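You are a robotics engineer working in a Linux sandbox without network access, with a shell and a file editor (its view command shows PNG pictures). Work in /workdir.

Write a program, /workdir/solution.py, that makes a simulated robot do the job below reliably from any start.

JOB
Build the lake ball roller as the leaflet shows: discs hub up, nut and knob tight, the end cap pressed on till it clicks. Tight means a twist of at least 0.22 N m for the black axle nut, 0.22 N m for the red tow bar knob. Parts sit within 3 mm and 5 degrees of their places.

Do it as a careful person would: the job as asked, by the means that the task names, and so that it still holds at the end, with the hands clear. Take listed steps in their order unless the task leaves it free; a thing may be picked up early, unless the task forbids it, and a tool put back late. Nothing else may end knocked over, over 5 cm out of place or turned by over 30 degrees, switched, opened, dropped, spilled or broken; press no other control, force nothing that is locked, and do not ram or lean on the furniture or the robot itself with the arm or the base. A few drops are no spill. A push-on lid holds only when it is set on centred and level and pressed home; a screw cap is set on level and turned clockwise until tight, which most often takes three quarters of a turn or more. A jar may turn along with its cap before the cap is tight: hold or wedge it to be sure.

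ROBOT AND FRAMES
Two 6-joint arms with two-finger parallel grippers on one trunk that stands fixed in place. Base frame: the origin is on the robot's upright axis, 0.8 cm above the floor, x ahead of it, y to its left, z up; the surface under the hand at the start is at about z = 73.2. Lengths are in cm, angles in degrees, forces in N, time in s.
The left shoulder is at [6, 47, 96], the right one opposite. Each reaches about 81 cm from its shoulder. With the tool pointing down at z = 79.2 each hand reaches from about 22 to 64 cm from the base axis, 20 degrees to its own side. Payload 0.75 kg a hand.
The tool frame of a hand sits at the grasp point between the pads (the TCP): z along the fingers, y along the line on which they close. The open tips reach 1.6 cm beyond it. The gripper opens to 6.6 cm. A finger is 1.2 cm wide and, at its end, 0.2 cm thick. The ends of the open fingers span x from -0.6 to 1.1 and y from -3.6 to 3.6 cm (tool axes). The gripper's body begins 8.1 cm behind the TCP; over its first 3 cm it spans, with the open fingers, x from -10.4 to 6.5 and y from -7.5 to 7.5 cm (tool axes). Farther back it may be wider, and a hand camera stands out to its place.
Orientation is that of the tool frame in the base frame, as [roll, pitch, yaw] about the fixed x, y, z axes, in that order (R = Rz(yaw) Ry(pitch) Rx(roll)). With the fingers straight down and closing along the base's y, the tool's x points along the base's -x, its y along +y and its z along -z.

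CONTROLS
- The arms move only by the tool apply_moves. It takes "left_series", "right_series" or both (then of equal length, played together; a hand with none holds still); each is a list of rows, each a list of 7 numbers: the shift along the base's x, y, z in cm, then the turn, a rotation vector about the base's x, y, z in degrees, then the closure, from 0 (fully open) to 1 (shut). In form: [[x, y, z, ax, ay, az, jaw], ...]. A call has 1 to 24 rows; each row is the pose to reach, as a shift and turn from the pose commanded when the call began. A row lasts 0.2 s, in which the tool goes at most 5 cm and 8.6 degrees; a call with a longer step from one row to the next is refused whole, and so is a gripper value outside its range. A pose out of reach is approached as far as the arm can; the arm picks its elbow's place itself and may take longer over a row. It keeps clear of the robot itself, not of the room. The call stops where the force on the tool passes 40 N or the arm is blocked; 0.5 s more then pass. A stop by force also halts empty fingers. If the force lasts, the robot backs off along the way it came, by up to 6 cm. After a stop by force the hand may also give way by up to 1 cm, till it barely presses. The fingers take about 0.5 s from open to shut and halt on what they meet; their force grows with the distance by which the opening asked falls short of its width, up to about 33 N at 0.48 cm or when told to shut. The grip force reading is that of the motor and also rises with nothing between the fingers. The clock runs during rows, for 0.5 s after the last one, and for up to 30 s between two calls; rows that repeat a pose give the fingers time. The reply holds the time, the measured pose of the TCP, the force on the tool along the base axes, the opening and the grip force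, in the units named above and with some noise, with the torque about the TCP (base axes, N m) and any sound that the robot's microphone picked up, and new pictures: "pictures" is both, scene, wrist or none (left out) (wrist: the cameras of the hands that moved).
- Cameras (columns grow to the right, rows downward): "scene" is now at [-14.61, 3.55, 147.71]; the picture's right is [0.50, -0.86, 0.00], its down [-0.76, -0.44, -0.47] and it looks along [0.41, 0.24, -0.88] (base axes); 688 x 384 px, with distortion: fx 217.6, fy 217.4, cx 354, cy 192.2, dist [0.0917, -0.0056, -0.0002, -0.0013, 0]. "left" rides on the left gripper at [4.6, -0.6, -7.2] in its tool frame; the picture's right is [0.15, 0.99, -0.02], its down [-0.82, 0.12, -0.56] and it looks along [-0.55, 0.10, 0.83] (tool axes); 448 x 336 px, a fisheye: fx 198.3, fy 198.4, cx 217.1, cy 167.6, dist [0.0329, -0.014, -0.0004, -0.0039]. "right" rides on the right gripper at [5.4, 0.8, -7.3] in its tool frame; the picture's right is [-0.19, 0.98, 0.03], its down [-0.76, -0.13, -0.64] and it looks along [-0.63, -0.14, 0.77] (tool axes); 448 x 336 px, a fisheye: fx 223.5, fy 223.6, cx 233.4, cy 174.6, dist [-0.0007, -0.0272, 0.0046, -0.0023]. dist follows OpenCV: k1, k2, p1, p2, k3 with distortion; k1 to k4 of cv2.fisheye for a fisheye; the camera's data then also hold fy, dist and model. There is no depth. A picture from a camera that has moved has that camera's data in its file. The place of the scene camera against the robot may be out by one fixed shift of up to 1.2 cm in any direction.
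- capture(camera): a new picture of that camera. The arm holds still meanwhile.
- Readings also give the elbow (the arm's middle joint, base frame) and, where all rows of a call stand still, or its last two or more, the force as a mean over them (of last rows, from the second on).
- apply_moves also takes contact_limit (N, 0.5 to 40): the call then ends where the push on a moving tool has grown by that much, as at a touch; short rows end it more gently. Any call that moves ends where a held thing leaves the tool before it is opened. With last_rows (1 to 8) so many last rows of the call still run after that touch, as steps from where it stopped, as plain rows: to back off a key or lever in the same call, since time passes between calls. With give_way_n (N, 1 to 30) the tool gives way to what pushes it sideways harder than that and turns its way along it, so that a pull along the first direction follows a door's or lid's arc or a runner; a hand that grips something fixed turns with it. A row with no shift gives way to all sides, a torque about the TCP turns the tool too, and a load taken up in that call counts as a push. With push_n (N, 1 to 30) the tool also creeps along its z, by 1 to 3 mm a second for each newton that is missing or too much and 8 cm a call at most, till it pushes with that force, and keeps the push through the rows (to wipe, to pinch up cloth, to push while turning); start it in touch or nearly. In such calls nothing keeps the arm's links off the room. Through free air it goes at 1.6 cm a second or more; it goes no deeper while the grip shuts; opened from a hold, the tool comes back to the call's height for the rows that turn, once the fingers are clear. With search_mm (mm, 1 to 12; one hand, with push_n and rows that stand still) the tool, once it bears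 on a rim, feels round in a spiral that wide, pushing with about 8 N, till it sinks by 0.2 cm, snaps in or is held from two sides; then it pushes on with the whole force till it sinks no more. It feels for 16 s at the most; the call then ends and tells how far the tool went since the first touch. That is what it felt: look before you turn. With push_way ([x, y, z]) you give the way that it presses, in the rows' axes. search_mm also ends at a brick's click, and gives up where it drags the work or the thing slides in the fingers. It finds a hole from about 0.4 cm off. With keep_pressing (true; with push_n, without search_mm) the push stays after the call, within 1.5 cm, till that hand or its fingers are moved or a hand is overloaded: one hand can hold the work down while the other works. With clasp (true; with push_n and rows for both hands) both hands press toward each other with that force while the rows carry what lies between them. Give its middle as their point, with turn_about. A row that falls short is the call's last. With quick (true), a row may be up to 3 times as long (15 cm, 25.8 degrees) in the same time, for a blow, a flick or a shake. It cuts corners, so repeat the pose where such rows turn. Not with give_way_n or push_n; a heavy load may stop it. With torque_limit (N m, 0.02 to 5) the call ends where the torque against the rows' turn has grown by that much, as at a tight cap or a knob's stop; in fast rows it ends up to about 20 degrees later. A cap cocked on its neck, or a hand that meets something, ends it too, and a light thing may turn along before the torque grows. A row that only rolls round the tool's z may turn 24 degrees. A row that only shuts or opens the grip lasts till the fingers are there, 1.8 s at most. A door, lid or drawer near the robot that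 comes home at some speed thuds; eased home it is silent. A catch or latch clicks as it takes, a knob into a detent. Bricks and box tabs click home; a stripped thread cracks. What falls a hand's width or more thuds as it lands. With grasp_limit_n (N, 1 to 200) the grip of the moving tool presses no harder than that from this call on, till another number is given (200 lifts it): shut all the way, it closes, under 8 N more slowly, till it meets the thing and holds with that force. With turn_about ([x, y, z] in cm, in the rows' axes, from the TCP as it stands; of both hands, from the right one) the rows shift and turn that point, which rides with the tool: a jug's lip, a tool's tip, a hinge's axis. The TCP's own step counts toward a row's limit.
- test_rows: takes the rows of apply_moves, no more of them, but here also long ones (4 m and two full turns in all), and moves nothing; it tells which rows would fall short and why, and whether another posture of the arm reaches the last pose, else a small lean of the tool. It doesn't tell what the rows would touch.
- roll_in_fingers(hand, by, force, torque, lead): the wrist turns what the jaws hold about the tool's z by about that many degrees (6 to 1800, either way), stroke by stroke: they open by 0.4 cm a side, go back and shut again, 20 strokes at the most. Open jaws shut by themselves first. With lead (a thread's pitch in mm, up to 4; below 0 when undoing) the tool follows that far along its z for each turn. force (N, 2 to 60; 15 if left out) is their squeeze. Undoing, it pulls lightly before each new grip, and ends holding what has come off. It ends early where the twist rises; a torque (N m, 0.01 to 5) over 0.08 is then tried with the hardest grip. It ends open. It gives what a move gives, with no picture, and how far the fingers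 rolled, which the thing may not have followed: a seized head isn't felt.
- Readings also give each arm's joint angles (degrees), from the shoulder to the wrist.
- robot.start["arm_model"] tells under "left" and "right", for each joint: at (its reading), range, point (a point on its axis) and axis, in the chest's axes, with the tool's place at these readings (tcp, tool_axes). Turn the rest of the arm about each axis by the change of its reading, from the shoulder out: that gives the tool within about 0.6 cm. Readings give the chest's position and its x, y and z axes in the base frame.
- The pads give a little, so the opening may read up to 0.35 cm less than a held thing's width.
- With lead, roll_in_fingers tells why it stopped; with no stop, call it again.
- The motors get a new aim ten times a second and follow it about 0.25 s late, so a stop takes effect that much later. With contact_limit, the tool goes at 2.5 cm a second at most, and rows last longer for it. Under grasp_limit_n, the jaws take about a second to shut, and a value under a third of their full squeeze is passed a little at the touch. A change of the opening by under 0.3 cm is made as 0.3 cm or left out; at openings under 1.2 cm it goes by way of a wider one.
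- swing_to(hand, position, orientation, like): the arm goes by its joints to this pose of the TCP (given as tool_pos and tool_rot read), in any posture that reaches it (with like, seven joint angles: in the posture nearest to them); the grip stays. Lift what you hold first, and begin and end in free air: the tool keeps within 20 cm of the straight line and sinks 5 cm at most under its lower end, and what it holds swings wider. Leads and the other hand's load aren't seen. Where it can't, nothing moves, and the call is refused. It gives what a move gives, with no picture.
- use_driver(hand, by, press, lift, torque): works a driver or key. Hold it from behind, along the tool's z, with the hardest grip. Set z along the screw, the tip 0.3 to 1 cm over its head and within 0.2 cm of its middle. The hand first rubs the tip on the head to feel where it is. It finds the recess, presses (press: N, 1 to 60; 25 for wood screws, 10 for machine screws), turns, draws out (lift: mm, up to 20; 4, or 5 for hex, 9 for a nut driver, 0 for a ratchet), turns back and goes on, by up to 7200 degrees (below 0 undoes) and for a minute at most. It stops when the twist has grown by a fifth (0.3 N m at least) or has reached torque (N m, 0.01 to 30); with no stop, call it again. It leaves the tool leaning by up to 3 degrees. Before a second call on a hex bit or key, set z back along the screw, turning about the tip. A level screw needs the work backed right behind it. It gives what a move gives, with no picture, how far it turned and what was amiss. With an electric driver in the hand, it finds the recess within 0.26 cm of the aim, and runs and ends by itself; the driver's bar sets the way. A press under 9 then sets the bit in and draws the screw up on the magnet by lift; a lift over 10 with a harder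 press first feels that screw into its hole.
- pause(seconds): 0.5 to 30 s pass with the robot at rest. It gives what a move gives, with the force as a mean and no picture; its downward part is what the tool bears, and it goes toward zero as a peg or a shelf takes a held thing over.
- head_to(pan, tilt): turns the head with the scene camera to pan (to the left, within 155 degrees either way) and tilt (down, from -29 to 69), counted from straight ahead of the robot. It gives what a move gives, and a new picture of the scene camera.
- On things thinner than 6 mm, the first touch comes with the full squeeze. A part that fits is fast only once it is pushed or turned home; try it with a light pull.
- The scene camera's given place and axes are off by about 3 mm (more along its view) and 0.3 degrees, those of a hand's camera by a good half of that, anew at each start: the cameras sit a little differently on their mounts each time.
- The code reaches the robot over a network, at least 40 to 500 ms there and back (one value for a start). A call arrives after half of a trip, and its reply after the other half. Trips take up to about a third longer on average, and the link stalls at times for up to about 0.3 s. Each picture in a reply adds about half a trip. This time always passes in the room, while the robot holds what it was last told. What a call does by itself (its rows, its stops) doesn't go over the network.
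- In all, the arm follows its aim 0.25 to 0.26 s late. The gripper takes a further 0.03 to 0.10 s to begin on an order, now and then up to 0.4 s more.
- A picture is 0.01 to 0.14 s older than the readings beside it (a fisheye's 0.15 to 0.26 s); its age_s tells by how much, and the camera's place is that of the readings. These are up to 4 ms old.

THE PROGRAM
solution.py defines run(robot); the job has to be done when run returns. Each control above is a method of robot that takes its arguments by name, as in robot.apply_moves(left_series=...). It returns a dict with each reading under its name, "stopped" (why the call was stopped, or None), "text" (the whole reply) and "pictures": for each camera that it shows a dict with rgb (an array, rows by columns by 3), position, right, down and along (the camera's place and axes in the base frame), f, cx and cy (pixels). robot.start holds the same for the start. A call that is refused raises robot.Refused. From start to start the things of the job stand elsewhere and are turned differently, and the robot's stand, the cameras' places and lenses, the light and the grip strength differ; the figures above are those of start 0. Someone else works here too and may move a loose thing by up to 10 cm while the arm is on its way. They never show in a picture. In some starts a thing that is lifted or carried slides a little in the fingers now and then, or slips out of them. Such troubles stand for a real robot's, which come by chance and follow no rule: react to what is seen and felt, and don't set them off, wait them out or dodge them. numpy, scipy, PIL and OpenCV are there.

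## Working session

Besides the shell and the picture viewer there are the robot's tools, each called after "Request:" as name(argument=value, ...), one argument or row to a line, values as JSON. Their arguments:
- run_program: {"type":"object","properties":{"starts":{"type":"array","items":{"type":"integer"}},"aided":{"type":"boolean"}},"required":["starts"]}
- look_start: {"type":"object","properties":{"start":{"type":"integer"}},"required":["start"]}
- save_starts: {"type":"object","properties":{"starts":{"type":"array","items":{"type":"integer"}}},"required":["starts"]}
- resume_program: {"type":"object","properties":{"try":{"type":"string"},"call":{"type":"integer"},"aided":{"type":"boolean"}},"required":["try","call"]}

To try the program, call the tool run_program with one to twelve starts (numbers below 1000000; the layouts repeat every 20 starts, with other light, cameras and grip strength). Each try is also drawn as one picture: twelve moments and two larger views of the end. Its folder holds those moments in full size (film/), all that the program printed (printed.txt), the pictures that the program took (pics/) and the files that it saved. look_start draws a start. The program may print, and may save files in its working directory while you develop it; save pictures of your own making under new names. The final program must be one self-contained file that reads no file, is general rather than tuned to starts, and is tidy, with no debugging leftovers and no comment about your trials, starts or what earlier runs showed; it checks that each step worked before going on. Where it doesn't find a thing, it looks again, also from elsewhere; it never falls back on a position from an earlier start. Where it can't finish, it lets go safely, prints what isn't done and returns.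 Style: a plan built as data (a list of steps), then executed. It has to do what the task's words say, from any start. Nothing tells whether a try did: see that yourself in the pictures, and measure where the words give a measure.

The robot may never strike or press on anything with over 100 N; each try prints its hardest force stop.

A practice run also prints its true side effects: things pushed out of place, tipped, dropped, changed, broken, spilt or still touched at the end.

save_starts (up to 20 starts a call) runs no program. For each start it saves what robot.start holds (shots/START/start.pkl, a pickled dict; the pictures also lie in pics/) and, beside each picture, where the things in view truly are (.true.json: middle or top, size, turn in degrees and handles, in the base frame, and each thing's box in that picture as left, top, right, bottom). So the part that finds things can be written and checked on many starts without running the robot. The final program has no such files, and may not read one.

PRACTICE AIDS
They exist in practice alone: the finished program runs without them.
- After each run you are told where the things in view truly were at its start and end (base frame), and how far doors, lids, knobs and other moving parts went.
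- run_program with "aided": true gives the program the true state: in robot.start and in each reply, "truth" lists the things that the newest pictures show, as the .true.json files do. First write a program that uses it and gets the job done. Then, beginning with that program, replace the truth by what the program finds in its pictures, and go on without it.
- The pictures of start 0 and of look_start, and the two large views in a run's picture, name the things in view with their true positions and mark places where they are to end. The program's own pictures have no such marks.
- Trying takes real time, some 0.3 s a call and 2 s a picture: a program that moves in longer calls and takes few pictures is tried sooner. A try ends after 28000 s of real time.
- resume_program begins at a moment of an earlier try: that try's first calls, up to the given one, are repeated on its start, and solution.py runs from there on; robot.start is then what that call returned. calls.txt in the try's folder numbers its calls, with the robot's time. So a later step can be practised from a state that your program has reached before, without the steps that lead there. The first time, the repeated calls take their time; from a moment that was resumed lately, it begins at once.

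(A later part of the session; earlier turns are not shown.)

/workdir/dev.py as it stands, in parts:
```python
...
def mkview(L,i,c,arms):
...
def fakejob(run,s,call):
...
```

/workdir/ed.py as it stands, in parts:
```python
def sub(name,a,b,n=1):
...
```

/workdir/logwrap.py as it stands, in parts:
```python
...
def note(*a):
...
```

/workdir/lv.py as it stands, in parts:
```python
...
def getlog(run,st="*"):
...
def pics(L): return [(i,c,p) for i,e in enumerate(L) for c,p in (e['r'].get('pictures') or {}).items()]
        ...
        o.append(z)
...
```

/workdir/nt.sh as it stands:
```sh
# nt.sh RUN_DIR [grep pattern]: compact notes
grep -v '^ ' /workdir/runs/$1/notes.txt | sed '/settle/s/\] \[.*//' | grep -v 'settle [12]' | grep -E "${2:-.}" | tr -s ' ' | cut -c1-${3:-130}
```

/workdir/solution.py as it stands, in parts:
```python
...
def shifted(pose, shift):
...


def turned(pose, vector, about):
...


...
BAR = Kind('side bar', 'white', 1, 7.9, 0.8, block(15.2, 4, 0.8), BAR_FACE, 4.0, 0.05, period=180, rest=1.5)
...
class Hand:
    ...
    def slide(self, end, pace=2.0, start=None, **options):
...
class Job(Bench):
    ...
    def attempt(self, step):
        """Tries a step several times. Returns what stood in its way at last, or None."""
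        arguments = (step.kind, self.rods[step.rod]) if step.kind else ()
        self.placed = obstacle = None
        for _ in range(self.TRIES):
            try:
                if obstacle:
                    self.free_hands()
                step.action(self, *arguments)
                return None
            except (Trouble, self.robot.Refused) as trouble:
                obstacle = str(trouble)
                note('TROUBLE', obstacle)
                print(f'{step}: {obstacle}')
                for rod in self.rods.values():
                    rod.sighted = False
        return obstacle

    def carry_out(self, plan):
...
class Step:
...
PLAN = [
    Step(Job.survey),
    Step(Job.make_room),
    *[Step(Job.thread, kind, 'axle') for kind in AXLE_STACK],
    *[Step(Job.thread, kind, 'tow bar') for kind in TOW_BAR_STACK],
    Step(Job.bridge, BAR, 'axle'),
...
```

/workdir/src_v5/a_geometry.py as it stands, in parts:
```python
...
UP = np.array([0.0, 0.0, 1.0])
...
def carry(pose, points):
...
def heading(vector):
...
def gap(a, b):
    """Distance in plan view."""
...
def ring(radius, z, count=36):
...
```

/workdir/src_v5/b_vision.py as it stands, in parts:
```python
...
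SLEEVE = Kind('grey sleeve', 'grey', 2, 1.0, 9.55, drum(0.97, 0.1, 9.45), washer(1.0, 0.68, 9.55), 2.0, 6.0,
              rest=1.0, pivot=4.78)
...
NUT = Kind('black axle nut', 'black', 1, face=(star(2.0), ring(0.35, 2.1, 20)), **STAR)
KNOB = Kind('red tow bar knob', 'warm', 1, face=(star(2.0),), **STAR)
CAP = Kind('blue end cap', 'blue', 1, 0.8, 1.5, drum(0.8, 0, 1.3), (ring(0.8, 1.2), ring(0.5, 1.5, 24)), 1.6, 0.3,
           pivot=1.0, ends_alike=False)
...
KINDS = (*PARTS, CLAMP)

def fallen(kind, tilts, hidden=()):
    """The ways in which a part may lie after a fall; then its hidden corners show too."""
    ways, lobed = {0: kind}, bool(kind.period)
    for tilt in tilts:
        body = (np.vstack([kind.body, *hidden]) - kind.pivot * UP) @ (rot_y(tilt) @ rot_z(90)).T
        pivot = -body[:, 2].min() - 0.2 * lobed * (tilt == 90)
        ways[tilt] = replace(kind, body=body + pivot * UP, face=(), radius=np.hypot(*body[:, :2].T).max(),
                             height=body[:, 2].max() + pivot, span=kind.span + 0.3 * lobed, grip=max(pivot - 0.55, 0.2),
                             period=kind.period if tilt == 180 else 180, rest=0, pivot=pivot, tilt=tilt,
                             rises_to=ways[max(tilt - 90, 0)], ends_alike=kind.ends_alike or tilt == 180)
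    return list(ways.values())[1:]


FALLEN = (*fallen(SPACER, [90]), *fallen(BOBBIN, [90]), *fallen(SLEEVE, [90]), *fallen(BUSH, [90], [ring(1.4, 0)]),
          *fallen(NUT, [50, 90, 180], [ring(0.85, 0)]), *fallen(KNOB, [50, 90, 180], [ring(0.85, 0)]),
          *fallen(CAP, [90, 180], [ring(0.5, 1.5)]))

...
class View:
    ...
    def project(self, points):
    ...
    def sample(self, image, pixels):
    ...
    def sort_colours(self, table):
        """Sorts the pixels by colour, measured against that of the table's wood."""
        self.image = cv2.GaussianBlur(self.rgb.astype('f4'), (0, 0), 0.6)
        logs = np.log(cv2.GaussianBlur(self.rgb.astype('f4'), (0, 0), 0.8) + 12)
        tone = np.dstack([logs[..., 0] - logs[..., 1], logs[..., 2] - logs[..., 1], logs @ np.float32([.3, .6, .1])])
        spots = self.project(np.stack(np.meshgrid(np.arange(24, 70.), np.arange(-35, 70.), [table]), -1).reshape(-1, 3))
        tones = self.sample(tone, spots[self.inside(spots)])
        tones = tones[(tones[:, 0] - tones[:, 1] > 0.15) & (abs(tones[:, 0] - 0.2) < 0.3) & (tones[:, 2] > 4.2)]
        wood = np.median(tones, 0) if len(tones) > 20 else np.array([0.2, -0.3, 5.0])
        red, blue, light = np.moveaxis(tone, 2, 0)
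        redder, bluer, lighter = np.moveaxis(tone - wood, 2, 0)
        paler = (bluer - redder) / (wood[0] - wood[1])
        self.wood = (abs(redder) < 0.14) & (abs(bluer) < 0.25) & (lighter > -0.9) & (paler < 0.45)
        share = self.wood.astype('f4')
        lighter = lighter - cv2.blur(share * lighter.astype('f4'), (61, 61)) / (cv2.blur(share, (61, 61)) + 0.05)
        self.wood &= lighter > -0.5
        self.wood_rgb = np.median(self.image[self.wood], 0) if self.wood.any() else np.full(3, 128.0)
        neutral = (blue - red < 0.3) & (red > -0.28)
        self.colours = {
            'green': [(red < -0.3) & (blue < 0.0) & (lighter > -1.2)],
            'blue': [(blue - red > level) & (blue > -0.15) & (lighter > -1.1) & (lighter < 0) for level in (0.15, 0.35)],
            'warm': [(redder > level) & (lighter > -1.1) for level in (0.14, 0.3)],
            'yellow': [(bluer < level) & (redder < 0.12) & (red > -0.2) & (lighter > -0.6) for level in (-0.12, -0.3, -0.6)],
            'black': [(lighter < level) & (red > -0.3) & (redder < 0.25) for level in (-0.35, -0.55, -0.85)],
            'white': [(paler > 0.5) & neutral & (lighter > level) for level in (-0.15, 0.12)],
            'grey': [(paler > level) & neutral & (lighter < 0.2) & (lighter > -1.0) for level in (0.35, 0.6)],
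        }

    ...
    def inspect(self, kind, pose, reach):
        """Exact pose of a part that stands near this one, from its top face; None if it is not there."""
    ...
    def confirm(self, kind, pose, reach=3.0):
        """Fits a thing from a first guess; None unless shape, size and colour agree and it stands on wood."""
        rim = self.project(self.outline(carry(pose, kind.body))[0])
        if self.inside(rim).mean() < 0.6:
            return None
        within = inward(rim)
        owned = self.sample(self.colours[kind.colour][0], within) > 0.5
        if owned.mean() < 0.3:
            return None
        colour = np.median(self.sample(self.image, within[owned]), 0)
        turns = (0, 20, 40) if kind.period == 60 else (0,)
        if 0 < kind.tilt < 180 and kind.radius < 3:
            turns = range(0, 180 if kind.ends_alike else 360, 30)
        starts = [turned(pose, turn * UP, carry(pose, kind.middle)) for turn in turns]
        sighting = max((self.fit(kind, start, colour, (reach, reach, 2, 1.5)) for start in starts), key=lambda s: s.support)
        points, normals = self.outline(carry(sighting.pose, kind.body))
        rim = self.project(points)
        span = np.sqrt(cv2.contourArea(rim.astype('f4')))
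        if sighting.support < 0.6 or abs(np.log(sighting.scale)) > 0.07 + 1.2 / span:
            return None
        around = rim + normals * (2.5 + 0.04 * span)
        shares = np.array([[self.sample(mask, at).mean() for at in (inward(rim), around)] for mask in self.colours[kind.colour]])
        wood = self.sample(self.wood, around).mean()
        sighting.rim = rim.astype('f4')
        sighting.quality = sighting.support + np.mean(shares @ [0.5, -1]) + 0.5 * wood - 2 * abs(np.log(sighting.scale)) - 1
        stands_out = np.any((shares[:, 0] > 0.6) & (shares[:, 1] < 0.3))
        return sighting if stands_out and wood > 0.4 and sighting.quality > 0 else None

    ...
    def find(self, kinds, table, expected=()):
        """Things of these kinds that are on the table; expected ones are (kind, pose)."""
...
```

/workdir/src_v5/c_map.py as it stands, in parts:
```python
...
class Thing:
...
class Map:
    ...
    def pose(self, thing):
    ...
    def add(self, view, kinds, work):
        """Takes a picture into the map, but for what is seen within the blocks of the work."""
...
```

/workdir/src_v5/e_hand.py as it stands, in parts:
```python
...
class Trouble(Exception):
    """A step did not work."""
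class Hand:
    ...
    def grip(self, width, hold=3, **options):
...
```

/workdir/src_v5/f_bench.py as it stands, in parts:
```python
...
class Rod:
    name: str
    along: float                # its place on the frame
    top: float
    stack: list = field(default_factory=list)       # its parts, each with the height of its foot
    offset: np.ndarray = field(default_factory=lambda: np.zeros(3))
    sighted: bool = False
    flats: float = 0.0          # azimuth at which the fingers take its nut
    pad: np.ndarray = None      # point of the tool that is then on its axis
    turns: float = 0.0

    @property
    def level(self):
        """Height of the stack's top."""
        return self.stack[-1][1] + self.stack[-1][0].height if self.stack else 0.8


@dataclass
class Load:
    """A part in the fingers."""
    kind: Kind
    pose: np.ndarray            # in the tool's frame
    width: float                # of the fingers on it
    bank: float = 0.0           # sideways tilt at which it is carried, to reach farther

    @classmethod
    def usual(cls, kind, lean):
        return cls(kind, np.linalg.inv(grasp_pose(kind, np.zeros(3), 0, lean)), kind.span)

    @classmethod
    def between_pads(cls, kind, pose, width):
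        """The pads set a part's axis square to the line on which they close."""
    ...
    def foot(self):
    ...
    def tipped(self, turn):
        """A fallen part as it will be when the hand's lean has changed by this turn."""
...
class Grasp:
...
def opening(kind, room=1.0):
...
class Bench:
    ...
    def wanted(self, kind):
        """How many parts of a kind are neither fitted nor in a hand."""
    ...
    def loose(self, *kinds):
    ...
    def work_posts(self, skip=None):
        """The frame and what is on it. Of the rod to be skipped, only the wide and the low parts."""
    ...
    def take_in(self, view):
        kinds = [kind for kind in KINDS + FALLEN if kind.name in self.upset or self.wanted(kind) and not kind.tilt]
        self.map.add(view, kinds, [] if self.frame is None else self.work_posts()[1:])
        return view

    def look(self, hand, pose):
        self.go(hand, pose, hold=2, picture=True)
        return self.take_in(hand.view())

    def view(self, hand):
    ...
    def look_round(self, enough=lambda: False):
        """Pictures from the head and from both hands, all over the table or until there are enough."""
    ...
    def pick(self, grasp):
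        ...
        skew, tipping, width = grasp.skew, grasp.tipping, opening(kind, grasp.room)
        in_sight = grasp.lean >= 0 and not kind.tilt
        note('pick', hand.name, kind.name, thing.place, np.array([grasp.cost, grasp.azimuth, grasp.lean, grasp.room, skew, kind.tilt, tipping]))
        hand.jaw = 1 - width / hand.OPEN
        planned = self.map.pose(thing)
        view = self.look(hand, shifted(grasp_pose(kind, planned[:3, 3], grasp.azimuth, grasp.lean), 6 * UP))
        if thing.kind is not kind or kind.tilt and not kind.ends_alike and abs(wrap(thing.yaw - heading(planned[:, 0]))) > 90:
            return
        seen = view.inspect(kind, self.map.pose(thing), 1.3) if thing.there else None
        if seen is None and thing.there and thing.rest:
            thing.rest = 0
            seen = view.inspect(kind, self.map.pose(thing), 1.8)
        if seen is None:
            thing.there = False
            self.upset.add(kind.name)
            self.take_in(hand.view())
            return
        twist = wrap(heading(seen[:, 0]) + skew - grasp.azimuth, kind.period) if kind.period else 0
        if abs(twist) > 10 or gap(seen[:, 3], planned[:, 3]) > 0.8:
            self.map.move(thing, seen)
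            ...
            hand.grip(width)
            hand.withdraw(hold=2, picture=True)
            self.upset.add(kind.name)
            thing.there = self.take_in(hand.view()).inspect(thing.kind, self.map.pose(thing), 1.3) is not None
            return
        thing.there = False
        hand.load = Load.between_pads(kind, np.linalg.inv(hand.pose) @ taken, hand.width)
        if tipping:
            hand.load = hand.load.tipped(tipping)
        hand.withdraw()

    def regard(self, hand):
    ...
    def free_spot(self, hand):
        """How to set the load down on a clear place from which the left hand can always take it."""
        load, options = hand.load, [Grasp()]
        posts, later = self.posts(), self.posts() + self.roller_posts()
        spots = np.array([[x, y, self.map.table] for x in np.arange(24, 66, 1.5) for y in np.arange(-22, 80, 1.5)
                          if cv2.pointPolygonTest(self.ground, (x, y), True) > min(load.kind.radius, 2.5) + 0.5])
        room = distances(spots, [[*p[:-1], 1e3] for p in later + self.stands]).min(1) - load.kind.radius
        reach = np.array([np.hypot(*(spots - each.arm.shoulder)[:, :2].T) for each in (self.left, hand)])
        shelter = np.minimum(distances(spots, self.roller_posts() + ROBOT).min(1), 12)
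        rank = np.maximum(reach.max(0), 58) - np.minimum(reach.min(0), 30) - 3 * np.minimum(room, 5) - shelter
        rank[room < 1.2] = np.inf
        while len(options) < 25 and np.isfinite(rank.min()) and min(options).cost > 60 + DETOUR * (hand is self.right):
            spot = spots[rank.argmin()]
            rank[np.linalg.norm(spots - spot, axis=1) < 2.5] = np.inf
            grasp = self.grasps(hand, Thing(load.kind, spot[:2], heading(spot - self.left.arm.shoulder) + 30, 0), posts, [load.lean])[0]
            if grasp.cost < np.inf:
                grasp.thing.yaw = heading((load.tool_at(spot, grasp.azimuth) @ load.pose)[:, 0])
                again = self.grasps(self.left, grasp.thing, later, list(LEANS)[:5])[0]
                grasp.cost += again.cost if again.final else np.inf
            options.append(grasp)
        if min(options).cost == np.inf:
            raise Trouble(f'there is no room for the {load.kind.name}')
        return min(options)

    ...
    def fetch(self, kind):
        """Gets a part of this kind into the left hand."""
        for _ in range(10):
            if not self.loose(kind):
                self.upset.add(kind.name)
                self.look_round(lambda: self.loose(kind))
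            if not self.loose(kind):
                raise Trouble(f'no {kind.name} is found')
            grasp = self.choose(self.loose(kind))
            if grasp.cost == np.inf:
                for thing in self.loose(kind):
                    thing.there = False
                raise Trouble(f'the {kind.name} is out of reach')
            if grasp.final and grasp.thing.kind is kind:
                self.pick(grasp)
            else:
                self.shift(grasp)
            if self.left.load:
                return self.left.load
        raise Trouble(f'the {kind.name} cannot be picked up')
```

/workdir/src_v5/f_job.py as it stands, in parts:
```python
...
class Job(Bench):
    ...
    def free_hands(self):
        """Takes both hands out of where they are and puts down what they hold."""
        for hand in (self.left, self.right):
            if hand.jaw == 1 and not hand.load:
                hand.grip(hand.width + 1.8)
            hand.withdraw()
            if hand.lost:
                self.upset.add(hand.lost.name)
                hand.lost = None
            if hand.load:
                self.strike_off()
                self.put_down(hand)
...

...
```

```bash
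cd /workdir && cat > tmp_b.py <<'EOF'
from ed import *
v='b_vision.py'
sub(v,"""        neutral = (blue - red < 0.3) & (red > -0.28)
""","""        neutral, cool = ((blue - red < level) & (red > -0.28) for level in (0.3, 0.45))
""")
sub(v,"'grey': [(paler > level) & neutral &","'grey': [(paler > level) & cool &")
sub(v,'''def fallen(kind, tilts, hidden=()):
    """The ways in which a part may lie after a fall; then its hidden corners show too."""''','''def fallen(kind, tilts, hidden=(), mark=0.0):
    """The ways in which a part may lie after a fall. Then its hidden corners show, and upside down a round mark."""''')
sub(v,"""        ways[tilt] = replace(kind, body=body + pivot * UP, face=(), radius=np.hypot(*body[:, :2].T).max(),
                             height=body[:, 2].max() + pivot, span=kind.span + 0.3 * lobed, grip=max(pivot - 0.55, 0.2),
""","""        ways[tilt] = replace(kind, body=body + pivot * UP, face=(ring(mark, kind.height),),
                             radius=np.hypot(*body[:, :2].T).max(), height=body[:, 2].max() + pivot,
                             span=kind.span + 0.3 * lobed, grip=max(pivot - 0.55, 0.2),
""")
sub(v,"""          *fallen(NUT, [50, 90, 180], [ring(0.85, 0)]), *fallen(KNOB, [50, 90, 180], [ring(0.85, 0)]),
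          *fallen(CAP, [90, 180], [ring(0.5, 1.5)]))""","""          *fallen(NUT, [50, 90, 180], [ring(0.85, 0)], 0.6), *fallen(KNOB, [50, 90, 180], [ring(0.85, 0)], 0.6),
          *fallen(CAP, [90, 180], [ring(0.5, 1.5)], 0.12))""")
sub(v,"""        stands_out = np.any(""","""        if kind.tilt == 180:
            mark = np.median(self.sample(self.image, self.project(carry(sighting.pose, kind.face[0]))), 0)
            sighting.quality += 0.4 if abs(np.log((mark + 12) / (colour + 12))).max() > 0.45 else -0.4
        sighting.quality -= 0.05 * bool(kind.tilt)
        stands_out = np.any(""")
b='f_bench.py'
sub(b,"""        kinds = [kind for kind in KINDS + FALLEN if kind.name in self.upset or self.wanted(kind) and not kind.tilt]
        self.map.add(view, kinds, [] if self.frame is None else self.work_posts()[1:])
        return view
""","""        kinds = [kind for kind in KINDS + FALLEN if kind.name in self.upset or self.wanted(kind) and not kind.tilt]
        if view.looks_down:
            self.map.add(view, kinds, [] if self.frame is None else self.work_posts()[1:])
        else:
            view.sort_colours(self.map.table)
        return view
""")
sub(v,"""    @property
    def tool(self):""","""    @property
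    def looks_down(self):
        return self.pose[2, 2] < -0.5

    @property
    def tool(self):""")
sub(b,"""        seen = view.inspect(kind, self.map.pose(thing), 1.3) if thing.there else None
        if seen is None and thing.there and thing.rest:""","""        seen = view.inspect(kind, self.map.pose(thing), 1.3) if thing.there else None
        if kind.tilt and not view.looks_down:
            seen = planned
        if seen is None and thing.there and thing.rest:""")
sub(b,"""                self.look_round(lambda: self.loose(kind))""","""                self.look_round(lambda: any(thing.credit > 1.5 and thing.nearest < 50 for thing in self.loose(kind)))""")
sub(b,"""    bank: float = 0.0           # sideways""","""    home: tuple = None          # place, height of the stand and azimuth at which it was taken
    bank: float = 0.0           # sideways""")
sub(b,"""            hand.load = hand.load.tipped(tipping)
""","""            hand.load = hand.load.tipped(tipping)
        hand.load.home = foot[:2], thing.rest, grasp.azimuth + twist
""")
sub(b,'''        """How to set the load down on a clear place from which the left hand can always take it."""
        load, options = hand.load, [Grasp()]
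''','''        """How to set the load down on a clear place from which the left hand can always take it, or else where it was."""
        load, (place, rest, azimuth) = hand.load, hand.load.home
        options = [Grasp(2000, hand, Thing(load.kind, place, azimuth, rest), azimuth)]
''')
sub(b,"""                grasp.cost += again.cost if again.final else np.inf
            options.append(grasp)
        if min(options).cost == np.inf:
            raise Trouble(f'there is no room for the {load.kind.name}')
""","""                grasp.cost += again.cost + 500 * (not again.final)
            options.append(grasp)
""")
j='f_job.py'
sub(j,"""                self.upset.add(hand.lost.name)
                hand.lost = None
""","""                kind, hand.lost = hand.lost, None
                self.upset.add(kind.name)
                hand.grip(opening(kind), hold=8, picture=True)
                self.take_in(hand.view())
""")
EOF
python3 tmp_b.py; cat > tmp_a.py <<'EOF'
from dev import *
import dev
for s,call,items in ((66,24,[(183,NUT),(184,NUT),(186,NUT),(188,NUT),(172,NUT),(148,KNOB)]),(43,23,[(264,NUT),(272,NUT),(273,NUT),(303,CAP),(333,CAP),(346,CAP),(346,KNOB),(282,CAP),(172,KNOB)]),(71,23,[(234,KNOB),(235,KNOB),(222,KNOB),(151,SLEEVE)])):
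    job,L=fakejob(28,s,call); arms={'left':job.left.arm,'right':job.right.arm}; P=pics(L)
    for c,kind in items:
        i,cam,p=[x for x in P if x[0]>=c][0]
        v=mkview(L,i,cam,arms); v.sort_colours(job.map.table)
        out=[]
        for k in KINDS+FALLEN:
            if k.name==kind.name:
                f=[x for x in v.find([k],job.map.table) if gap(x.pose[:,3],v.tool[:,3])<9]
                out.append((k.tilt,[(round(float(x.quality),2),int(heading(x.pose[:,0]))) for x in f]))
        print(s,i,kind.name,out,[(t['tilt']) for t in L[i]['r']['truth'] if kind.name.split()[-1] in t['name']])
EOF
OMP_NUM_THREADS=1 python3 tmp_a.py
```

```text
66 184 black axle nut [(0.0, [(0.76, 99)]), (50, [(0.51, -50)]), (90, []), (180, [(1.09, 129)])] []
66 184 black axle nut [(0.0, [(0.76, 99)]), (50, [(0.51, -50)]), (90, []), (180, [(1.09, 129)])] []
66 186 black axle nut [(0.0, [(0.81, 100)]), (50, [(0.54, 70)]), (90, []), (180, [(1.18, 131)])] []
66 188 black axle nut [(0.0, [(0.77, 98)]), (50, [(0.49, -109)]), (90, []), (180, [(1.1, 129)])] []
66 173 black axle nut [(0.0, [(0.88, 86)]), (50, [(0.62, -64)]), (90, []), (180, [(0.39, 114)])] [0]
66 148 red tow bar knob [(0.0, [(0.97, 155)]), (50, [(0.63, -176)]), (90, []), (180, [(0.44, 64)])] []
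43 264 black axle nut [(0.0, [(0.34, 99)]), (50, [(0.48, 133)]), (90, []), (180, [(0.01, 69)])] []
43 272 black axle nut [(0.0, [(0.56, 82)]), (50, [(0.3, 53)]), (90, []), (180, [(0.06, 111)])] []
43 273 black axle nut [(0.0, [(0.55, 83)]), (50, [(0.26, -6)]), (90, []), (180, [(0.06, 114)])] []
43 303 blue end cap [(0.0, [(0.43, 90)]), (90, [(0.83, -78)]), (180, [(0.02, 90)])] []
43 333 blue end cap [(0.0, []), (90, [(0.83, -78)]), (180, [])] []
43 346 blue end cap [(0.0, [(0.95, 90)]), (90, [(0.64, 83)]), (180, [(0.47, 90)])] []
43 346 red tow bar knob [(0.0, []), (50, []), (90, []), (180, [])] []
43 283 blue end cap [(0.0, [(0.87, 90)]), (90, [(0.49, 2)]), (180, [(0.4, 90)])] []
43 173 red tow bar knob [(0.0, [(0.82, 101)]), (50, [(0.52, 128)]), (90, []), (180, [(0.33, 130)])] []
71 234 red tow bar knob [(0.0, [(0.87, 116)]), (50, [(0.62, 86)]), (90, []), (180, [(0.34, 87)])] []
71 235 red tow bar knob [(0.0, [(0.85, 116)]), (50, [(0.64, 87)]), (90, []), (180, [(0.36, 146)])] []
71 223 red tow bar knob [(0.0, [(0.92, 150)]), (50, [(0.71, -119)]), (90, []), (180, [(0.45, 119)])] []
71 151 grey sleeve [(0.0, []), (90, [(0.92, -177)])] [90, 0]
```

```bash
cd /workdir; cat > exp_slip.py <<'EOF'

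class X(Job):
    dropped = []
    def pick(self, grasp):
        super().pick(grasp)
        hand = grasp.hand
        if hand.load and hand.load.kind.name not in self.dropped and hand.load.kind.radius != 5.5:
            kind = hand.load.kind
            self.dropped.append(kind.name)
            rng = np.random.default_rng(int(abs(self.map.table) * 1e6))
            turn = rng.uniform(0, 15 if kind is BAR else 40)
            hand.slide(shifted(turned(hand.pose, hand.pose[:3, 1] * -turn, hand.pose[:3, 3]), -1 * UP))
            note('DROP', kind.name, turn)
            hand.grip(opening(kind)); hand.grip(0)
    def attempt(self, step):
        r = super().attempt(step)
        if r and step.kind in (KNOB, NUT):
            print('FAILED', step); super().attempt(Step(Job.free_hands)); return None
        return r
def run(robot): X(robot).carry_out(PLAN)
EOF
cat src/[a-g]_*.py exp_slip.py logwrap.py | sed "s/print(f'{step}: {obstacle}')/'slipped' in obstacle or print(f'{step}: {obstacle}')/" > solution.py && python3 -c "import solution"
```

```text
(no output)
```

Request:
run_program(
  starts=[73,74,75,76,77,78],
  aided=true,
)

```text
start 73: the program ran to its end; ended at 2709 s after 752 calls; force stops 0; side effects: none; picture: runs/029_start73/film.png
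truly, at the start (base frame, cm): white bush middle [54.1, -2.3, 75.0], turned 59.0 degrees; orange disc middle [27.8, 53.3, 75.3], turned 51.0 degrees; black spacer middle [62.3, -1.8, 75.7], turned 21.0 degrees; green disc middle [26.8, 74.5, 75.3], turned -42.0 degrees; black spacer middle [53.0, -17.3, 75.7], turned -81.0 degrees; green disc middle [42.3, 52.5, 75.3], turned -86.0 degrees; black spacer middle [35.7, 1.6, 75.7], turned 115.0 degrees; green disc middle [43.1, 72.7, 75.3], turned 23.0 degrees; black spacer middle [27.5, -2.6, 75.7], turned 4.0 degrees; orange disc middle [53.5, 7.2, 75.3], turned -123.0 degrees; white bush middle [48.7, -0.9, 75.0], turned 14.0 degrees; grey sleeve middle [42.3, -8.8, 80.2], turned 130.0 degrees; yellow rope bobbin middle [29.1, 13.1, 75.6], turned 115.0 degrees; grey sleeve middle [44.9, -14.3, 80.2], turned 175.0 degrees; side bar middle [30.7, 28.3, 76.4], turned 89.0 degrees; black axle nut middle [36.1, 23.4, 75.5], turned 28.0 degrees
truly, at the end (base frame, cm): orange disc middle [43.6, 34.5, 77.2], turned -61.0 degrees; green disc middle [43.8, 34.6, 85.9], turned -151.0 degrees; green disc middle [43.7, 34.4, 90.2], turned 35.0 degrees; green disc middle [43.7, 34.6, 81.6], turned -58.0 degrees; orange disc middle [43.7, 34.5, 94.6], turned -110.0 degrees; grey sleeve middle [44.1, 25.4, 80.0], turned -124.0 degrees; yellow rope bobbin middle [44.1, 25.3, 86.0], turned 16.0 degrees; grey sleeve middle [44.1, 25.2, 92.0], turned -90.0 degrees; side bar middle [44.0, 29.8, 97.3], turned -87.0 degrees; black axle nut middle [40.5, 21.8, 75.9], turned -164.0 degrees; red tow bar knob middle [44.1, 25.3, 98.8], turned 171.0 degrees; blue end cap middle [43.7, 34.5, 100.8], turned -141.0 degrees
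thread white bush (axle): the left arm cannot reach
thread grey sleeve (tow bar): the left arm cannot reach
screw on red tow bar knob (tow bar): the red tow bar knob is out of reach
screw on black axle nut (axle): the black axle nut is out of reach
screw on black axle nut (axle): no black axle nut is found
screw on black axle nut (axle): no black axle nut is found
screw on black axle nut (axle): no black axle nut is found
FAILED screw on black axle nut (axle)
The roller is built.

start 74: the program ran to its end; ended at 325 s after 83 calls; force stops 0; side effects: none; picture: runs/029_start74/film.png
truly, at the start (base frame, cm): white bush middle [39.3, 10.7, 75.6], turned -109.0 degrees; orange disc middle [35.9, 68.7, 75.8], turned -85.0 degrees; black spacer middle [51.7, 28.3, 76.3], turned -90.0 degrees; green disc middle [29.6, 50.5, 75.8], turned 75.0 degrees; black spacer middle [32.4, -0.8, 76.3], turned 160.0 degrees; green disc middle [46.5, 48.5, 75.8], turned 141.0 degrees; black spacer middle [28.3, -21.3, 76.3], turned -25.0 degrees; green disc middle [50.3, 62.8, 75.8], turned -162.0 degrees; black spacer middle [25.7, 0.3, 76.3], turned -54.0 degrees; orange disc middle [54.7, -0.3, 75.8], turned -78.0 degrees; white bush middle [25.7, 6.9, 75.6], turned -10.0 degrees; grey sleeve middle [43.2, -9.2, 80.8], turned -6.0 degrees; yellow rope bobbin middle [35.6, 19.3, 76.2], turned 94.0 degrees; grey sleeve middle [44.5, -15.0, 80.8], turned -29.0 degrees; side bar middle [27.7, 32.1, 77.0], turned -85.0 degrees; black axle nut middle [52.9, 15.8, 76.0], turned -155.0 degrees
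truly, at the end (base frame, cm): white bush middle [39.3, 10.7, 75.6], turned -109.0 degrees; orange disc middle [35.9, 68.7, 75.8], turned -85.0 degrees; black spacer middle [46.8, 8.1, 76.1], turned -104.0 degrees; green disc middle [29.6, 50.5, 75.8], turned 75.0 degrees; black spacer middle [32.4, -0.8, 76.3], turned 160.0 degrees; green disc middle [46.5, 48.5, 75.8], turned 141.0 degrees; black spacer middle [28.3, -21.3, 76.3], turned -25.0 degrees; green disc middle [50.3, 62.8, 75.8], turned -162.0 degrees; black spacer middle [25.7, 0.3, 76.3], turned -54.0 degrees; orange disc middle [54.7, -0.3, 75.8], turned -78.0 degrees; white bush middle [25.7, 6.9, 75.6], turned -10.0 degrees; grey sleeve middle [43.2, -9.2, 80.8], turned -6.0 degrees; yellow rope bobbin middle [35.6, 19.3, 76.2], turned 94.0 degrees; grey sleeve middle [44.5, -15.0, 80.8], turned -29.0 degrees; side bar middle [27.7, 32.1, 77.0], turned -85.0 degrees; black axle nut middle [52.0, 16.7, 76.0], turned -125.0 degrees
Stopped because the blue end cap slipped out of the fingers. Not done: make room; thread white bush (axle)

start 75: the program ran to its end; ended at 2086 s after 674 calls; force stops 0; side effects: none; picture: runs/029_start75/film.png
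truly, at the start (base frame, cm): white bush middle [41.3, 28.0, 74.8], turned 10.0 degrees; orange disc middle [31.4, 59.6, 75.0], turned 14.0 degrees; black spacer middle [33.3, 2.4, 75.5], turned 166.0 degrees; green disc middle [47.6, 77.1, 75.0], turned -94.0 degrees; black spacer middle [40.6, 16.0, 75.5], turned -24.0 degrees; green disc middle [64.8, 40.0, 75.0], turned -11.0 degrees; black spacer middle [63.1, 19.0, 75.5], turned -79.0 degrees; green disc middle [33.6, 72.6, 75.0], turned 139.0 degrees; black spacer middle [36.6, -5.7, 75.5], turned -88.0 degrees; orange disc middle [58.9, 58.3, 75.0], turned 107.0 degrees; white bush middle [55.1, 19.8, 74.8], turned 73.0 degrees; grey sleeve middle [50.3, 3.7, 80.0], turned 25.0 degrees; yellow rope bobbin middle [56.0, -10.5, 75.4], turned 64.0 degrees; grey sleeve middle [53.2, 0.7, 80.0], turned -109.0 degrees; side bar middle [36.1, 41.9, 76.2], turned 137.0 degrees; black axle nut middle [41.3, -10.3, 75.2], turned -88.0 degrees
truly, at the end (base frame, cm): orange disc middle [50.3, 43.9, 77.0], turned -88.0 degrees; green disc middle [50.3, 43.9, 85.7], turned -167.0 degrees; green disc middle [50.4, 43.9, 90.0], turned 24.0 degrees; green disc middle [50.3, 43.9, 81.3], turned 65.0 degrees; orange disc middle [50.3, 44.0, 94.3], turned 172.0 degrees; grey sleeve middle [51.4, 34.7, 91.8], turned 127.0 degrees; yellow rope bobbin middle [51.4, 34.7, 85.8], turned -25.0 degrees; grey sleeve middle [51.4, 34.7, 79.8], turned -27.0 degrees; side bar middle [50.9, 39.4, 97.1], turned 97.0 degrees; black axle nut middle [50.3, 43.9, 98.5], turned -48.0 degrees; red tow bar knob middle [51.3, 34.8, 98.5], turned 120.0 degrees; blue end cap middle [50.3, 43.9, 100.6], turned -124.0 degrees
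thread grey sleeve (tow bar): the left arm cannot reach
thread yellow bobbin (tow bar): the right arm cannot reach
screw on black axle nut (axle): the left arm cannot reach
The roller is built.

start 76: the program ran to its end; ended at 2428 s after 776 calls; force stops 1, the hardest at 48 N; side effects: none; picture: runs/029_start76/film.png
truly, at the start (base frame, cm): white bush middle [32.4, -19.5, 74.9], turned -37.0 degrees; orange disc middle [58.3, 72.8, 75.2], turned -110.0 degrees; black spacer middle [59.2, 29.0, 75.7], turned 4.0 degrees; green disc middle [51.7, 54.2, 75.2], turned -120.0 degrees; black spacer middle [30.0, -8.0, 75.7], turned -98.0 degrees; green disc middle [62.1, 16.7, 75.2], turned 0.0 degrees; black spacer middle [40.2, 3.9, 75.7], turned 154.0 degrees; green disc middle [42.7, 76.2, 75.2], turned 33.0 degrees; black spacer middle [39.9, 12.5, 75.7], turned 142.0 degrees; orange disc middle [38.6, 53.2, 75.2], turned 166.0 degrees; white bush middle [46.4, 1.3, 74.9], turned 112.0 degrees; grey sleeve middle [55.3, -7.0, 80.1], turned -37.0 degrees; yellow rope bobbin middle [43.1, 18.4, 75.5], turned -57.0 degrees; grey sleeve middle [56.9, -12.8, 80.1], turned 136.0 degrees; side bar middle [41.3, 34.4, 76.3], turned 75.0 degrees; black axle nut middle [28.5, 13.1, 75.4], turned -96.0 degrees
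truly, at the end (base frame, cm): orange disc middle [51.6, 35.7, 94.5], turned -174.0 degrees; black spacer middle [51.6, 35.8, 83.7], turned 166.0 degrees; green disc middle [51.6, 35.7, 90.2], turned -116.0 degrees; green disc middle [51.6, 35.7, 81.5], turned -72.0 degrees; green disc middle [51.6, 35.8, 85.8], turned -117.0 degrees; black spacer middle [51.5, 35.8, 79.3], turned 136.0 degrees; orange disc middle [51.6, 35.8, 77.2], turned -38.0 degrees; grey sleeve middle [50.8, 26.6, 79.9], turned 30.0 degrees; yellow rope bobbin middle [50.8, 26.5, 85.9], turned 97.0 degrees; grey sleeve middle [50.8, 26.5, 91.9], turned -3.0 degrees; side bar middle [51.2, 31.1, 97.2], turned -95.0 degrees; black axle nut middle [51.6, 35.7, 98.7], turned -3.0 degrees; red tow bar knob middle [50.8, 26.6, 98.7], turned 21.0 degrees; blue end cap middle [51.6, 35.7, 100.8], turned 169.0 degrees
thread grey sleeve (tow bar): the left arm cannot reach
The roller is built.

start 77: the program ran to its end; ended at 2121 s after 689 calls; force stops 0; side effects: none; picture: runs/029_start77/film.png
truly, at the start (base frame, cm): white bush middle [24.9, -14.9, 74.6], turned -129.0 degrees; orange disc middle [55.9, 68.8, 74.8], turned 125.0 degrees; black spacer middle [60.0, 6.5, 75.3], turned -31.0 degrees; green disc middle [36.6, 58.2, 74.8], turned -129.0 degrees; black spacer middle [27.9, 25.2, 75.3], turned -167.0 degrees; green disc middle [55.3, 47.8, 74.8], turned -9.0 degrees; black spacer middle [27.1, 7.5, 75.3], turned 142.0 degrees; green disc middle [32.6, 76.7, 74.8], turned -59.0 degrees; black spacer middle [48.5, 35.2, 75.3], turned -172.0 degrees; orange disc middle [65.8, 25.3, 74.8], turned -33.0 degrees; white bush middle [43.3, 21.7, 74.6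], turned -65.0 degrees; grey sleeve middle [37.6, 4.4, 79.8], turned 134.0 degrees; yellow rope bobbin middle [58.1, 33.8, 75.2], turned 156.0 degrees; grey sleeve middle [34.1, -1.8, 79.8], turned 47.0 degrees; side bar middle [24.8, 38.4, 76.0], turned -99.0 degrees; black axle nut middle [34.8, -10.6, 75.0], turned -163.0 degrees
truly, at the end (base frame, cm): orange disc middle [44.5, 44.1, 76.8], turned 14.0 degrees; green disc middle [44.5, 44.1, 81.2], turned 18.0 degrees; green disc middle [44.5, 44.0, 89.8], turned 52.0 degrees; green disc middle [44.6, 44.1, 85.5], turned 158.0 degrees; orange disc middle [44.6, 44.0, 94.2], turned -86.0 degrees; grey sleeve middle [44.3, 34.9, 91.6], turned 37.0 degrees; yellow rope bobbin middle [44.3, 34.8, 85.6], turned -85.0 degrees; grey sleeve middle [44.4, 34.8, 79.6], turned -162.0 degrees; side bar middle [44.5, 39.4, 96.9], turned -91.0 degrees; black axle nut middle [30.7, 73.4, 75.3], turned 140.0 degrees; red tow bar knob middle [44.3, 34.9, 98.3], turned 180.0 degrees; blue end cap middle [44.5, 44.1, 100.4], turned 8.0 degrees; bar rest middle [25.0, 38.2, 74.8], turned -101.0 degrees
screw on black axle nut (axle): the left arm cannot reach
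screw on black axle nut (axle): the black axle nut cannot be picked up
screw on black axle nut (axle): the black axle nut cannot be picked up
screw on black axle nut (axle): the black axle nut cannot be picked up
FAILED screw on black axle nut (axle)
The roller is built.

start 78: the program ran to its end; ended at 2081 s after 500 calls; force stops 0; side effects: none; picture: runs/029_start78/film.png
truly, at the start (base frame, cm): white bush middle [35.6, -13.4, 74.2], turned -101.0 degrees; orange disc middle [35.3, 46.5, 74.4], turned 112.0 degrees; black spacer middle [57.4, 37.9, 74.9], turned -99.0 degrees; green disc middle [47.2, 71.4, 74.4], turned 167.0 degrees; black spacer middle [29.2, 24.9, 74.9], turned -22.0 degrees; green disc middle [63.6, 8.6, 74.4], turned -144.0 degrees; black spacer middle [40.5, -4.5, 74.9], turned -74.0 degrees; green disc middle [33.6, 67.0, 74.4], turned 14.0 degrees; black spacer middle [52.7, -20.0, 74.9], turned -60.0 degrees; orange disc middle [54.0, 52.5, 74.4], turned 63.0 degrees; white bush middle [40.4, 19.8, 74.2], turned -144.0 degrees; grey sleeve middle [57.6, -7.7, 79.4], turned -110.0 degrees; yellow rope bobbin middle [43.7, 5.3, 74.8], turned -61.0 degrees; grey sleeve middle [56.0, -12.4, 79.4], turned 63.0 degrees; side bar middle [34.3, 30.6, 75.6], turned -76.0 degrees; black axle nut middle [33.8, 11.2, 74.6], turned 28.0 degrees
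truly, at the end (base frame, cm): orange disc middle [51.4, 33.8, 76.4], turned -69.0 degrees; black spacer middle [57.2, 41.2, 74.7], turned 174.0 degrees; green disc middle [51.4, 33.8, 85.1], turned 89.0 degrees; green disc middle [51.4, 33.7, 89.4], turned -116.0 degrees; green disc middle [51.4, 33.7, 80.7], turned -75.0 degrees; black spacer middle [51.4, 33.7, 87.2], turned 85.0 degrees; orange disc middle [54.0, 52.5, 74.4], turned 63.0 degrees; white bush middle [42.0, 14.5, 74.9], turned 154.0 degrees; grey sleeve middle [34.2, -2.3, 78.4], turned -38.0 degrees; yellow rope bobbin middle [43.7, 5.3, 74.8], turned -61.0 degrees; grey sleeve middle [34.1, 57.8, 74.5], turned -45.0 degrees; side bar middle [44.7, 69.8, 74.0], turned 60.0 degrees; black axle nut middle [33.8, 11.2, 74.6], turned 28.0 degrees; red tow bar knob middle [51.7, 13.1, 74.6], turned -114.0 degrees; blue end cap middle [38.5, 5.6, 74.4], turned -91.0 degrees
thread black spacer (axle): the black spacer is out of reach
thread black spacer (axle): the black spacer cannot be picked up
Stopped because the black spacer cannot be picked up. Not done: thread black spacer (axle); thread orange disc (axle)
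```

```bash
cd /workdir; sh nt.sh 029_start73 'DROP|pick|TROUBLE|STOP' 120 | grep nut; echo; sh nt.sh 029_start77 'DROP|pick|TROUBLE|STOP|grip|down|put' 120 | sed -n '/nut/,$p' | head -32; echo; sh nt.sh 029_start78 'DROP|pick|TROUBLE|STOP|grip|down|put' 120 | tail -42 | head -30; sh nt.sh 029_start76 | grep -B4 -A3 'force'
```

```text
422 pick left black axle nut [36.46 23.39] [675.23 195.82 -58. 0.43 -12. 0. 0. ]
424 pick left black axle nut [39.46 22.63] [ 69.54 363.39 35. 1.23 0. 0. -0. ]
430 DROP black axle nut 25.58
432 TROUBLE the black axle nut slipped out of the fingers
641 TROUBLE the black axle nut is out of reach
662 TROUBLE no black axle nut is found
683 TROUBLE no black axle nut is found
704 TROUBLE no black axle nut is found

595 pick left black axle nut [ 34.98 -10.69] [ 29.57 257.9 35. 4.39 0. 0. -0. ]
599 down [-0.03 -0.11 0.1 ]
600 grip 2.98
601 TROUBLE the left arm cannot reach
605 put [30. 72.5 73.91] [30.23 72.76 73.88] [ 52.45 196.71 5.77]
609 pick left black axle nut [30.23 72.76] [ 17.5 136.85 35. 5.79 0. 0. 0. ]
611 pick left black axle nut [30.79 73.55] [ 116.3 -127.36 -15. 4.92 0. 50. 50. ]
612 pick left black axle nut [30.77 73.78] [ 15.49 253.34 35. 7.03 0. 50. -50. ]
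613 pick left black axle nut [30.78 73.72] [ 6.91 256.04 35. 5.79 0. 0. -0. ]
615 down [0.06 0.14 0.12]
616 grip 3.00
618 pick left black axle nut [30.8 73.68] [ 10.4 194.27 35. 5.79 0. 0. -0. ]
619 pick left black axle nut [30.94 73.59] [ 6.76 194.51 35. 5.79 0. 0. -0. ]
620 pick left black axle nut [30.94 73.61] [ 6.77 193.55 35. 5.79 0. 0. -0. ]
621 pick left black axle nut [30.95 73.6 ] [ 6.72 194.37 35. 5.79 0. 0. -0. ]
622 pick left black axle nut [30.95 73.59] [ 6.75 193.66 35. 5.79 0. 0. -0. ]
623 pick left black axle nut [30.95 73.59] [ 6.69 194.04 35. 5.79 0. 0. 0. ]
624 TROUBLE the black axle nut cannot be picked up
626 pick left black axle nut [30.96 73.58] [ 17.58 134.51 35. 5.79 -0. 0. 0. ]
628 pick left black axle nut [30.92 73.57] [ 6.76 135.35 35. 5.79 0. 0. 0. ]
629 pick left black axle nut [30.91 73.52] [ 116.11 -129.12 -15. 4.88 0. 50. 50. ]
630 pick left black axle nut [30.95 73.65] [ 15.71 240.77 35. 7.03 0. 50. -50. ]
631 pick left black axle nut [30.95 73.63] [ 7.65 255.34 35. 5.79 0. 0. -0. ]
633 down [0.1 0.02 0.19]
634 grip 2.98
636 pick left black axle nut [30.99 73.63] [ 10.35 194.12 35. 5.79 0. 0. -0. ]
637 pick left black axle nut [31.19 73.56] [ 6.78 194.53 35. 5.79 0. 0. 0. ]
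638 pick left black axle nut [31.19 73.56] [ 6.79 193.82 35. 5.79 0. 0. -0. ]
639 pick left black axle nut [31.17 73.54] [ 6.68 193.89 35. 5.79 0. 0. 0. ]
640 pick left black axle nut [31.19 73.56] [ 6.7 193.81 35. 5.79 0. 0. -0. ]
641 TROUBLE the black axle nut cannot be picked up
643 pick left black axle nut [31.19 73.55] [ 17.58 133.96 35. 5.79 -0. 0. 0. ]

187 down [ 0.36 -0.3 0.47]
191 grip 2.30
205 pick left green disc [63.59 8.3 ] [ 63.08 342. 35. 1.71 0. 0. 0. ]
208 down [ 0.05 -0.2 0.2 ]
211 grip 3.06
224 pick right grey sleeve [ 55.92 -12.54] [155.82 432. 35. 3.08 0. 0. 0. ]
227 down [ 0. -0.06 -0.03]
228 grip 1.86
230 DROP grey sleeve 9.12
232 TROUBLE the grey sleeve slipped out of the fingers
257 pick left black spacer [57.34 40.88] [ 55.05 262.2 40. 1.47 0. 90. -90. ]
260 TROUBLE the black spacer is out of reach
265 pick right grey sleeve [57.5 -7.93] [157.47 426. 35. 4.73 0. 0. 0. ]
268 down [-0.01 0.11 -0.04]
269 grip 1.92
272 put [34.5 -2.5 73.61] [34.34 -2.43 73.65] [171.29 137.94 7.62]
276 pick left grey sleeve [54.39 -5.24] [358.77 106.52 -58. 1.24 24. 90. 0. ]
279 down [-0.02 -0.04 0.25]
283 grip 1.44
287 put [34.5 57.5 73.61] [34.54 57.64 73.67] [94.44 50.2 1.67]
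291 pick right black spacer [54.49 -8.83] [187.25 66.22 40. 5.04 0. 90. -90. ]
312 pick left black spacer [57.37 40.88] [ 56.25 263.39 40. 1.43 0. 90. -90. ]
335 pick left black spacer [57.39 40.9 ] [ 59.63 264.98 40. 1.35 0. 90. -90. ]
338 pick left side bar [34.44 30.47] [ 38.79 104.01 35. 1.5 0. 0. 0. ]
342 down [ 0.02 -0.16 0.06]
343 grip 3.95
345 DROP side bar 8.40
347 TROUBLE the side bar slipped out of the fingers
351 pick left side bar [34.69 29.55] [ 39.56 104.9 35. 1.39 0. 0. 0. ]
354 down [ 0.07 -0.02 -0.01]
767 press 1.20 [ 0.09 -0.04 0.58] [-1.4 -1.4 16.7 0.07 0.07 0.02] 
768 press 1.40 [ 0.1 -0.03 0.76] [-6.5 -0.1 17.6 -0.03 -0.13 -0.04] 
769 press 1.60 [ 0.16 -0.02 0.86] [-5.7 -2.9 26.9 0.29 0.14 0.14] 
770 press 1.80 [0.14 0. 0.77] [-2.5 -3.1 28.5 0.29 0.13 0.11] snap
771 STOP stopped in row 1 (left hand): the force on the tool passed its limit at 48 N (the readings are from after the stop); the 
774 shows blue end cap 0.92 1.00
774 ===== stand clear
776 ===== end
```

```bash
cd /workdir && sh nt.sh 029_start76 '^77[0-9]' 300; sed -n 769,774p runs/029_start76/calls.txt; python3 - <<'EOF'
import sys; sys.path.insert(0,'/workdir')
from lv import *
L=getlog(29,76)
for i in range(768,774): print(i,L[i]['r']['left_force'],L[i]['r']['left_tool_pos'],L[i]['r']['left_width'],L[i]['r']['left_joint angles'])
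EOF
python3 t_pic.py 29 73 433 + 29 77 613 616 620 + 29 78 260 313
```

```text
770 press 1.80 [0.14 0. 0.77] [-2.5 -3.1 28.5 0.29 0.13 0.11] snap
771 STOP stopped in row 1 (left hand): the force on the tool passed its limit at 48 N (the readings are from after the stop); the commanded pose is now the measured one
774 shows blue end cap 0.92 1.00
774 ===== stand clear
776 ===== end
769 2410.4 s apply_moves
770 2411.6 s apply_moves
771 2412.5 s apply_moves
772 2413.4 s swing_to
773 2415.6 s apply_moves
774 2418.6 s apply_moves
768 [-6.5, -0.1, 17.6] [50.59, 35.26, 102.43] 1.46 [22.4, 1.0, 0.0, 103.2, -25.3, 46.4, -126.1]
769 [-5.7, -2.9, 26.9] [50.65, 35.28, 102.34] 1.46 [22.3, 1.0, 0.0, 103.4, -25.1, 45.9, -126.8]
770 [-2.5, -3.1, 28.5] [50.62, 35.3, 102.05] 1.46 [22.3, 1.1, 0.0, 104.0, -25.5, 45.2, -126.0]
771 [1.0, -1.6, -3.6] [50.57, 35.26, 100.16] 3.38 [22.3, 3.0, 0.0, 104.5, -25.2, 45.2, -126.1]
772 [1.2, 0.6, 1.9] [50.57, 35.24, 100.11] 3.32 [22.3, 3.0, 0.0, 104.6, -25.3, 45.1, -126.0]
773 [4.2, -3.0, -0.5] [50.49, 35.29, 105.08] 3.82 [22.2, 0.1, 0.0, 98.9, -22.4, 51.7, -130.3]
```

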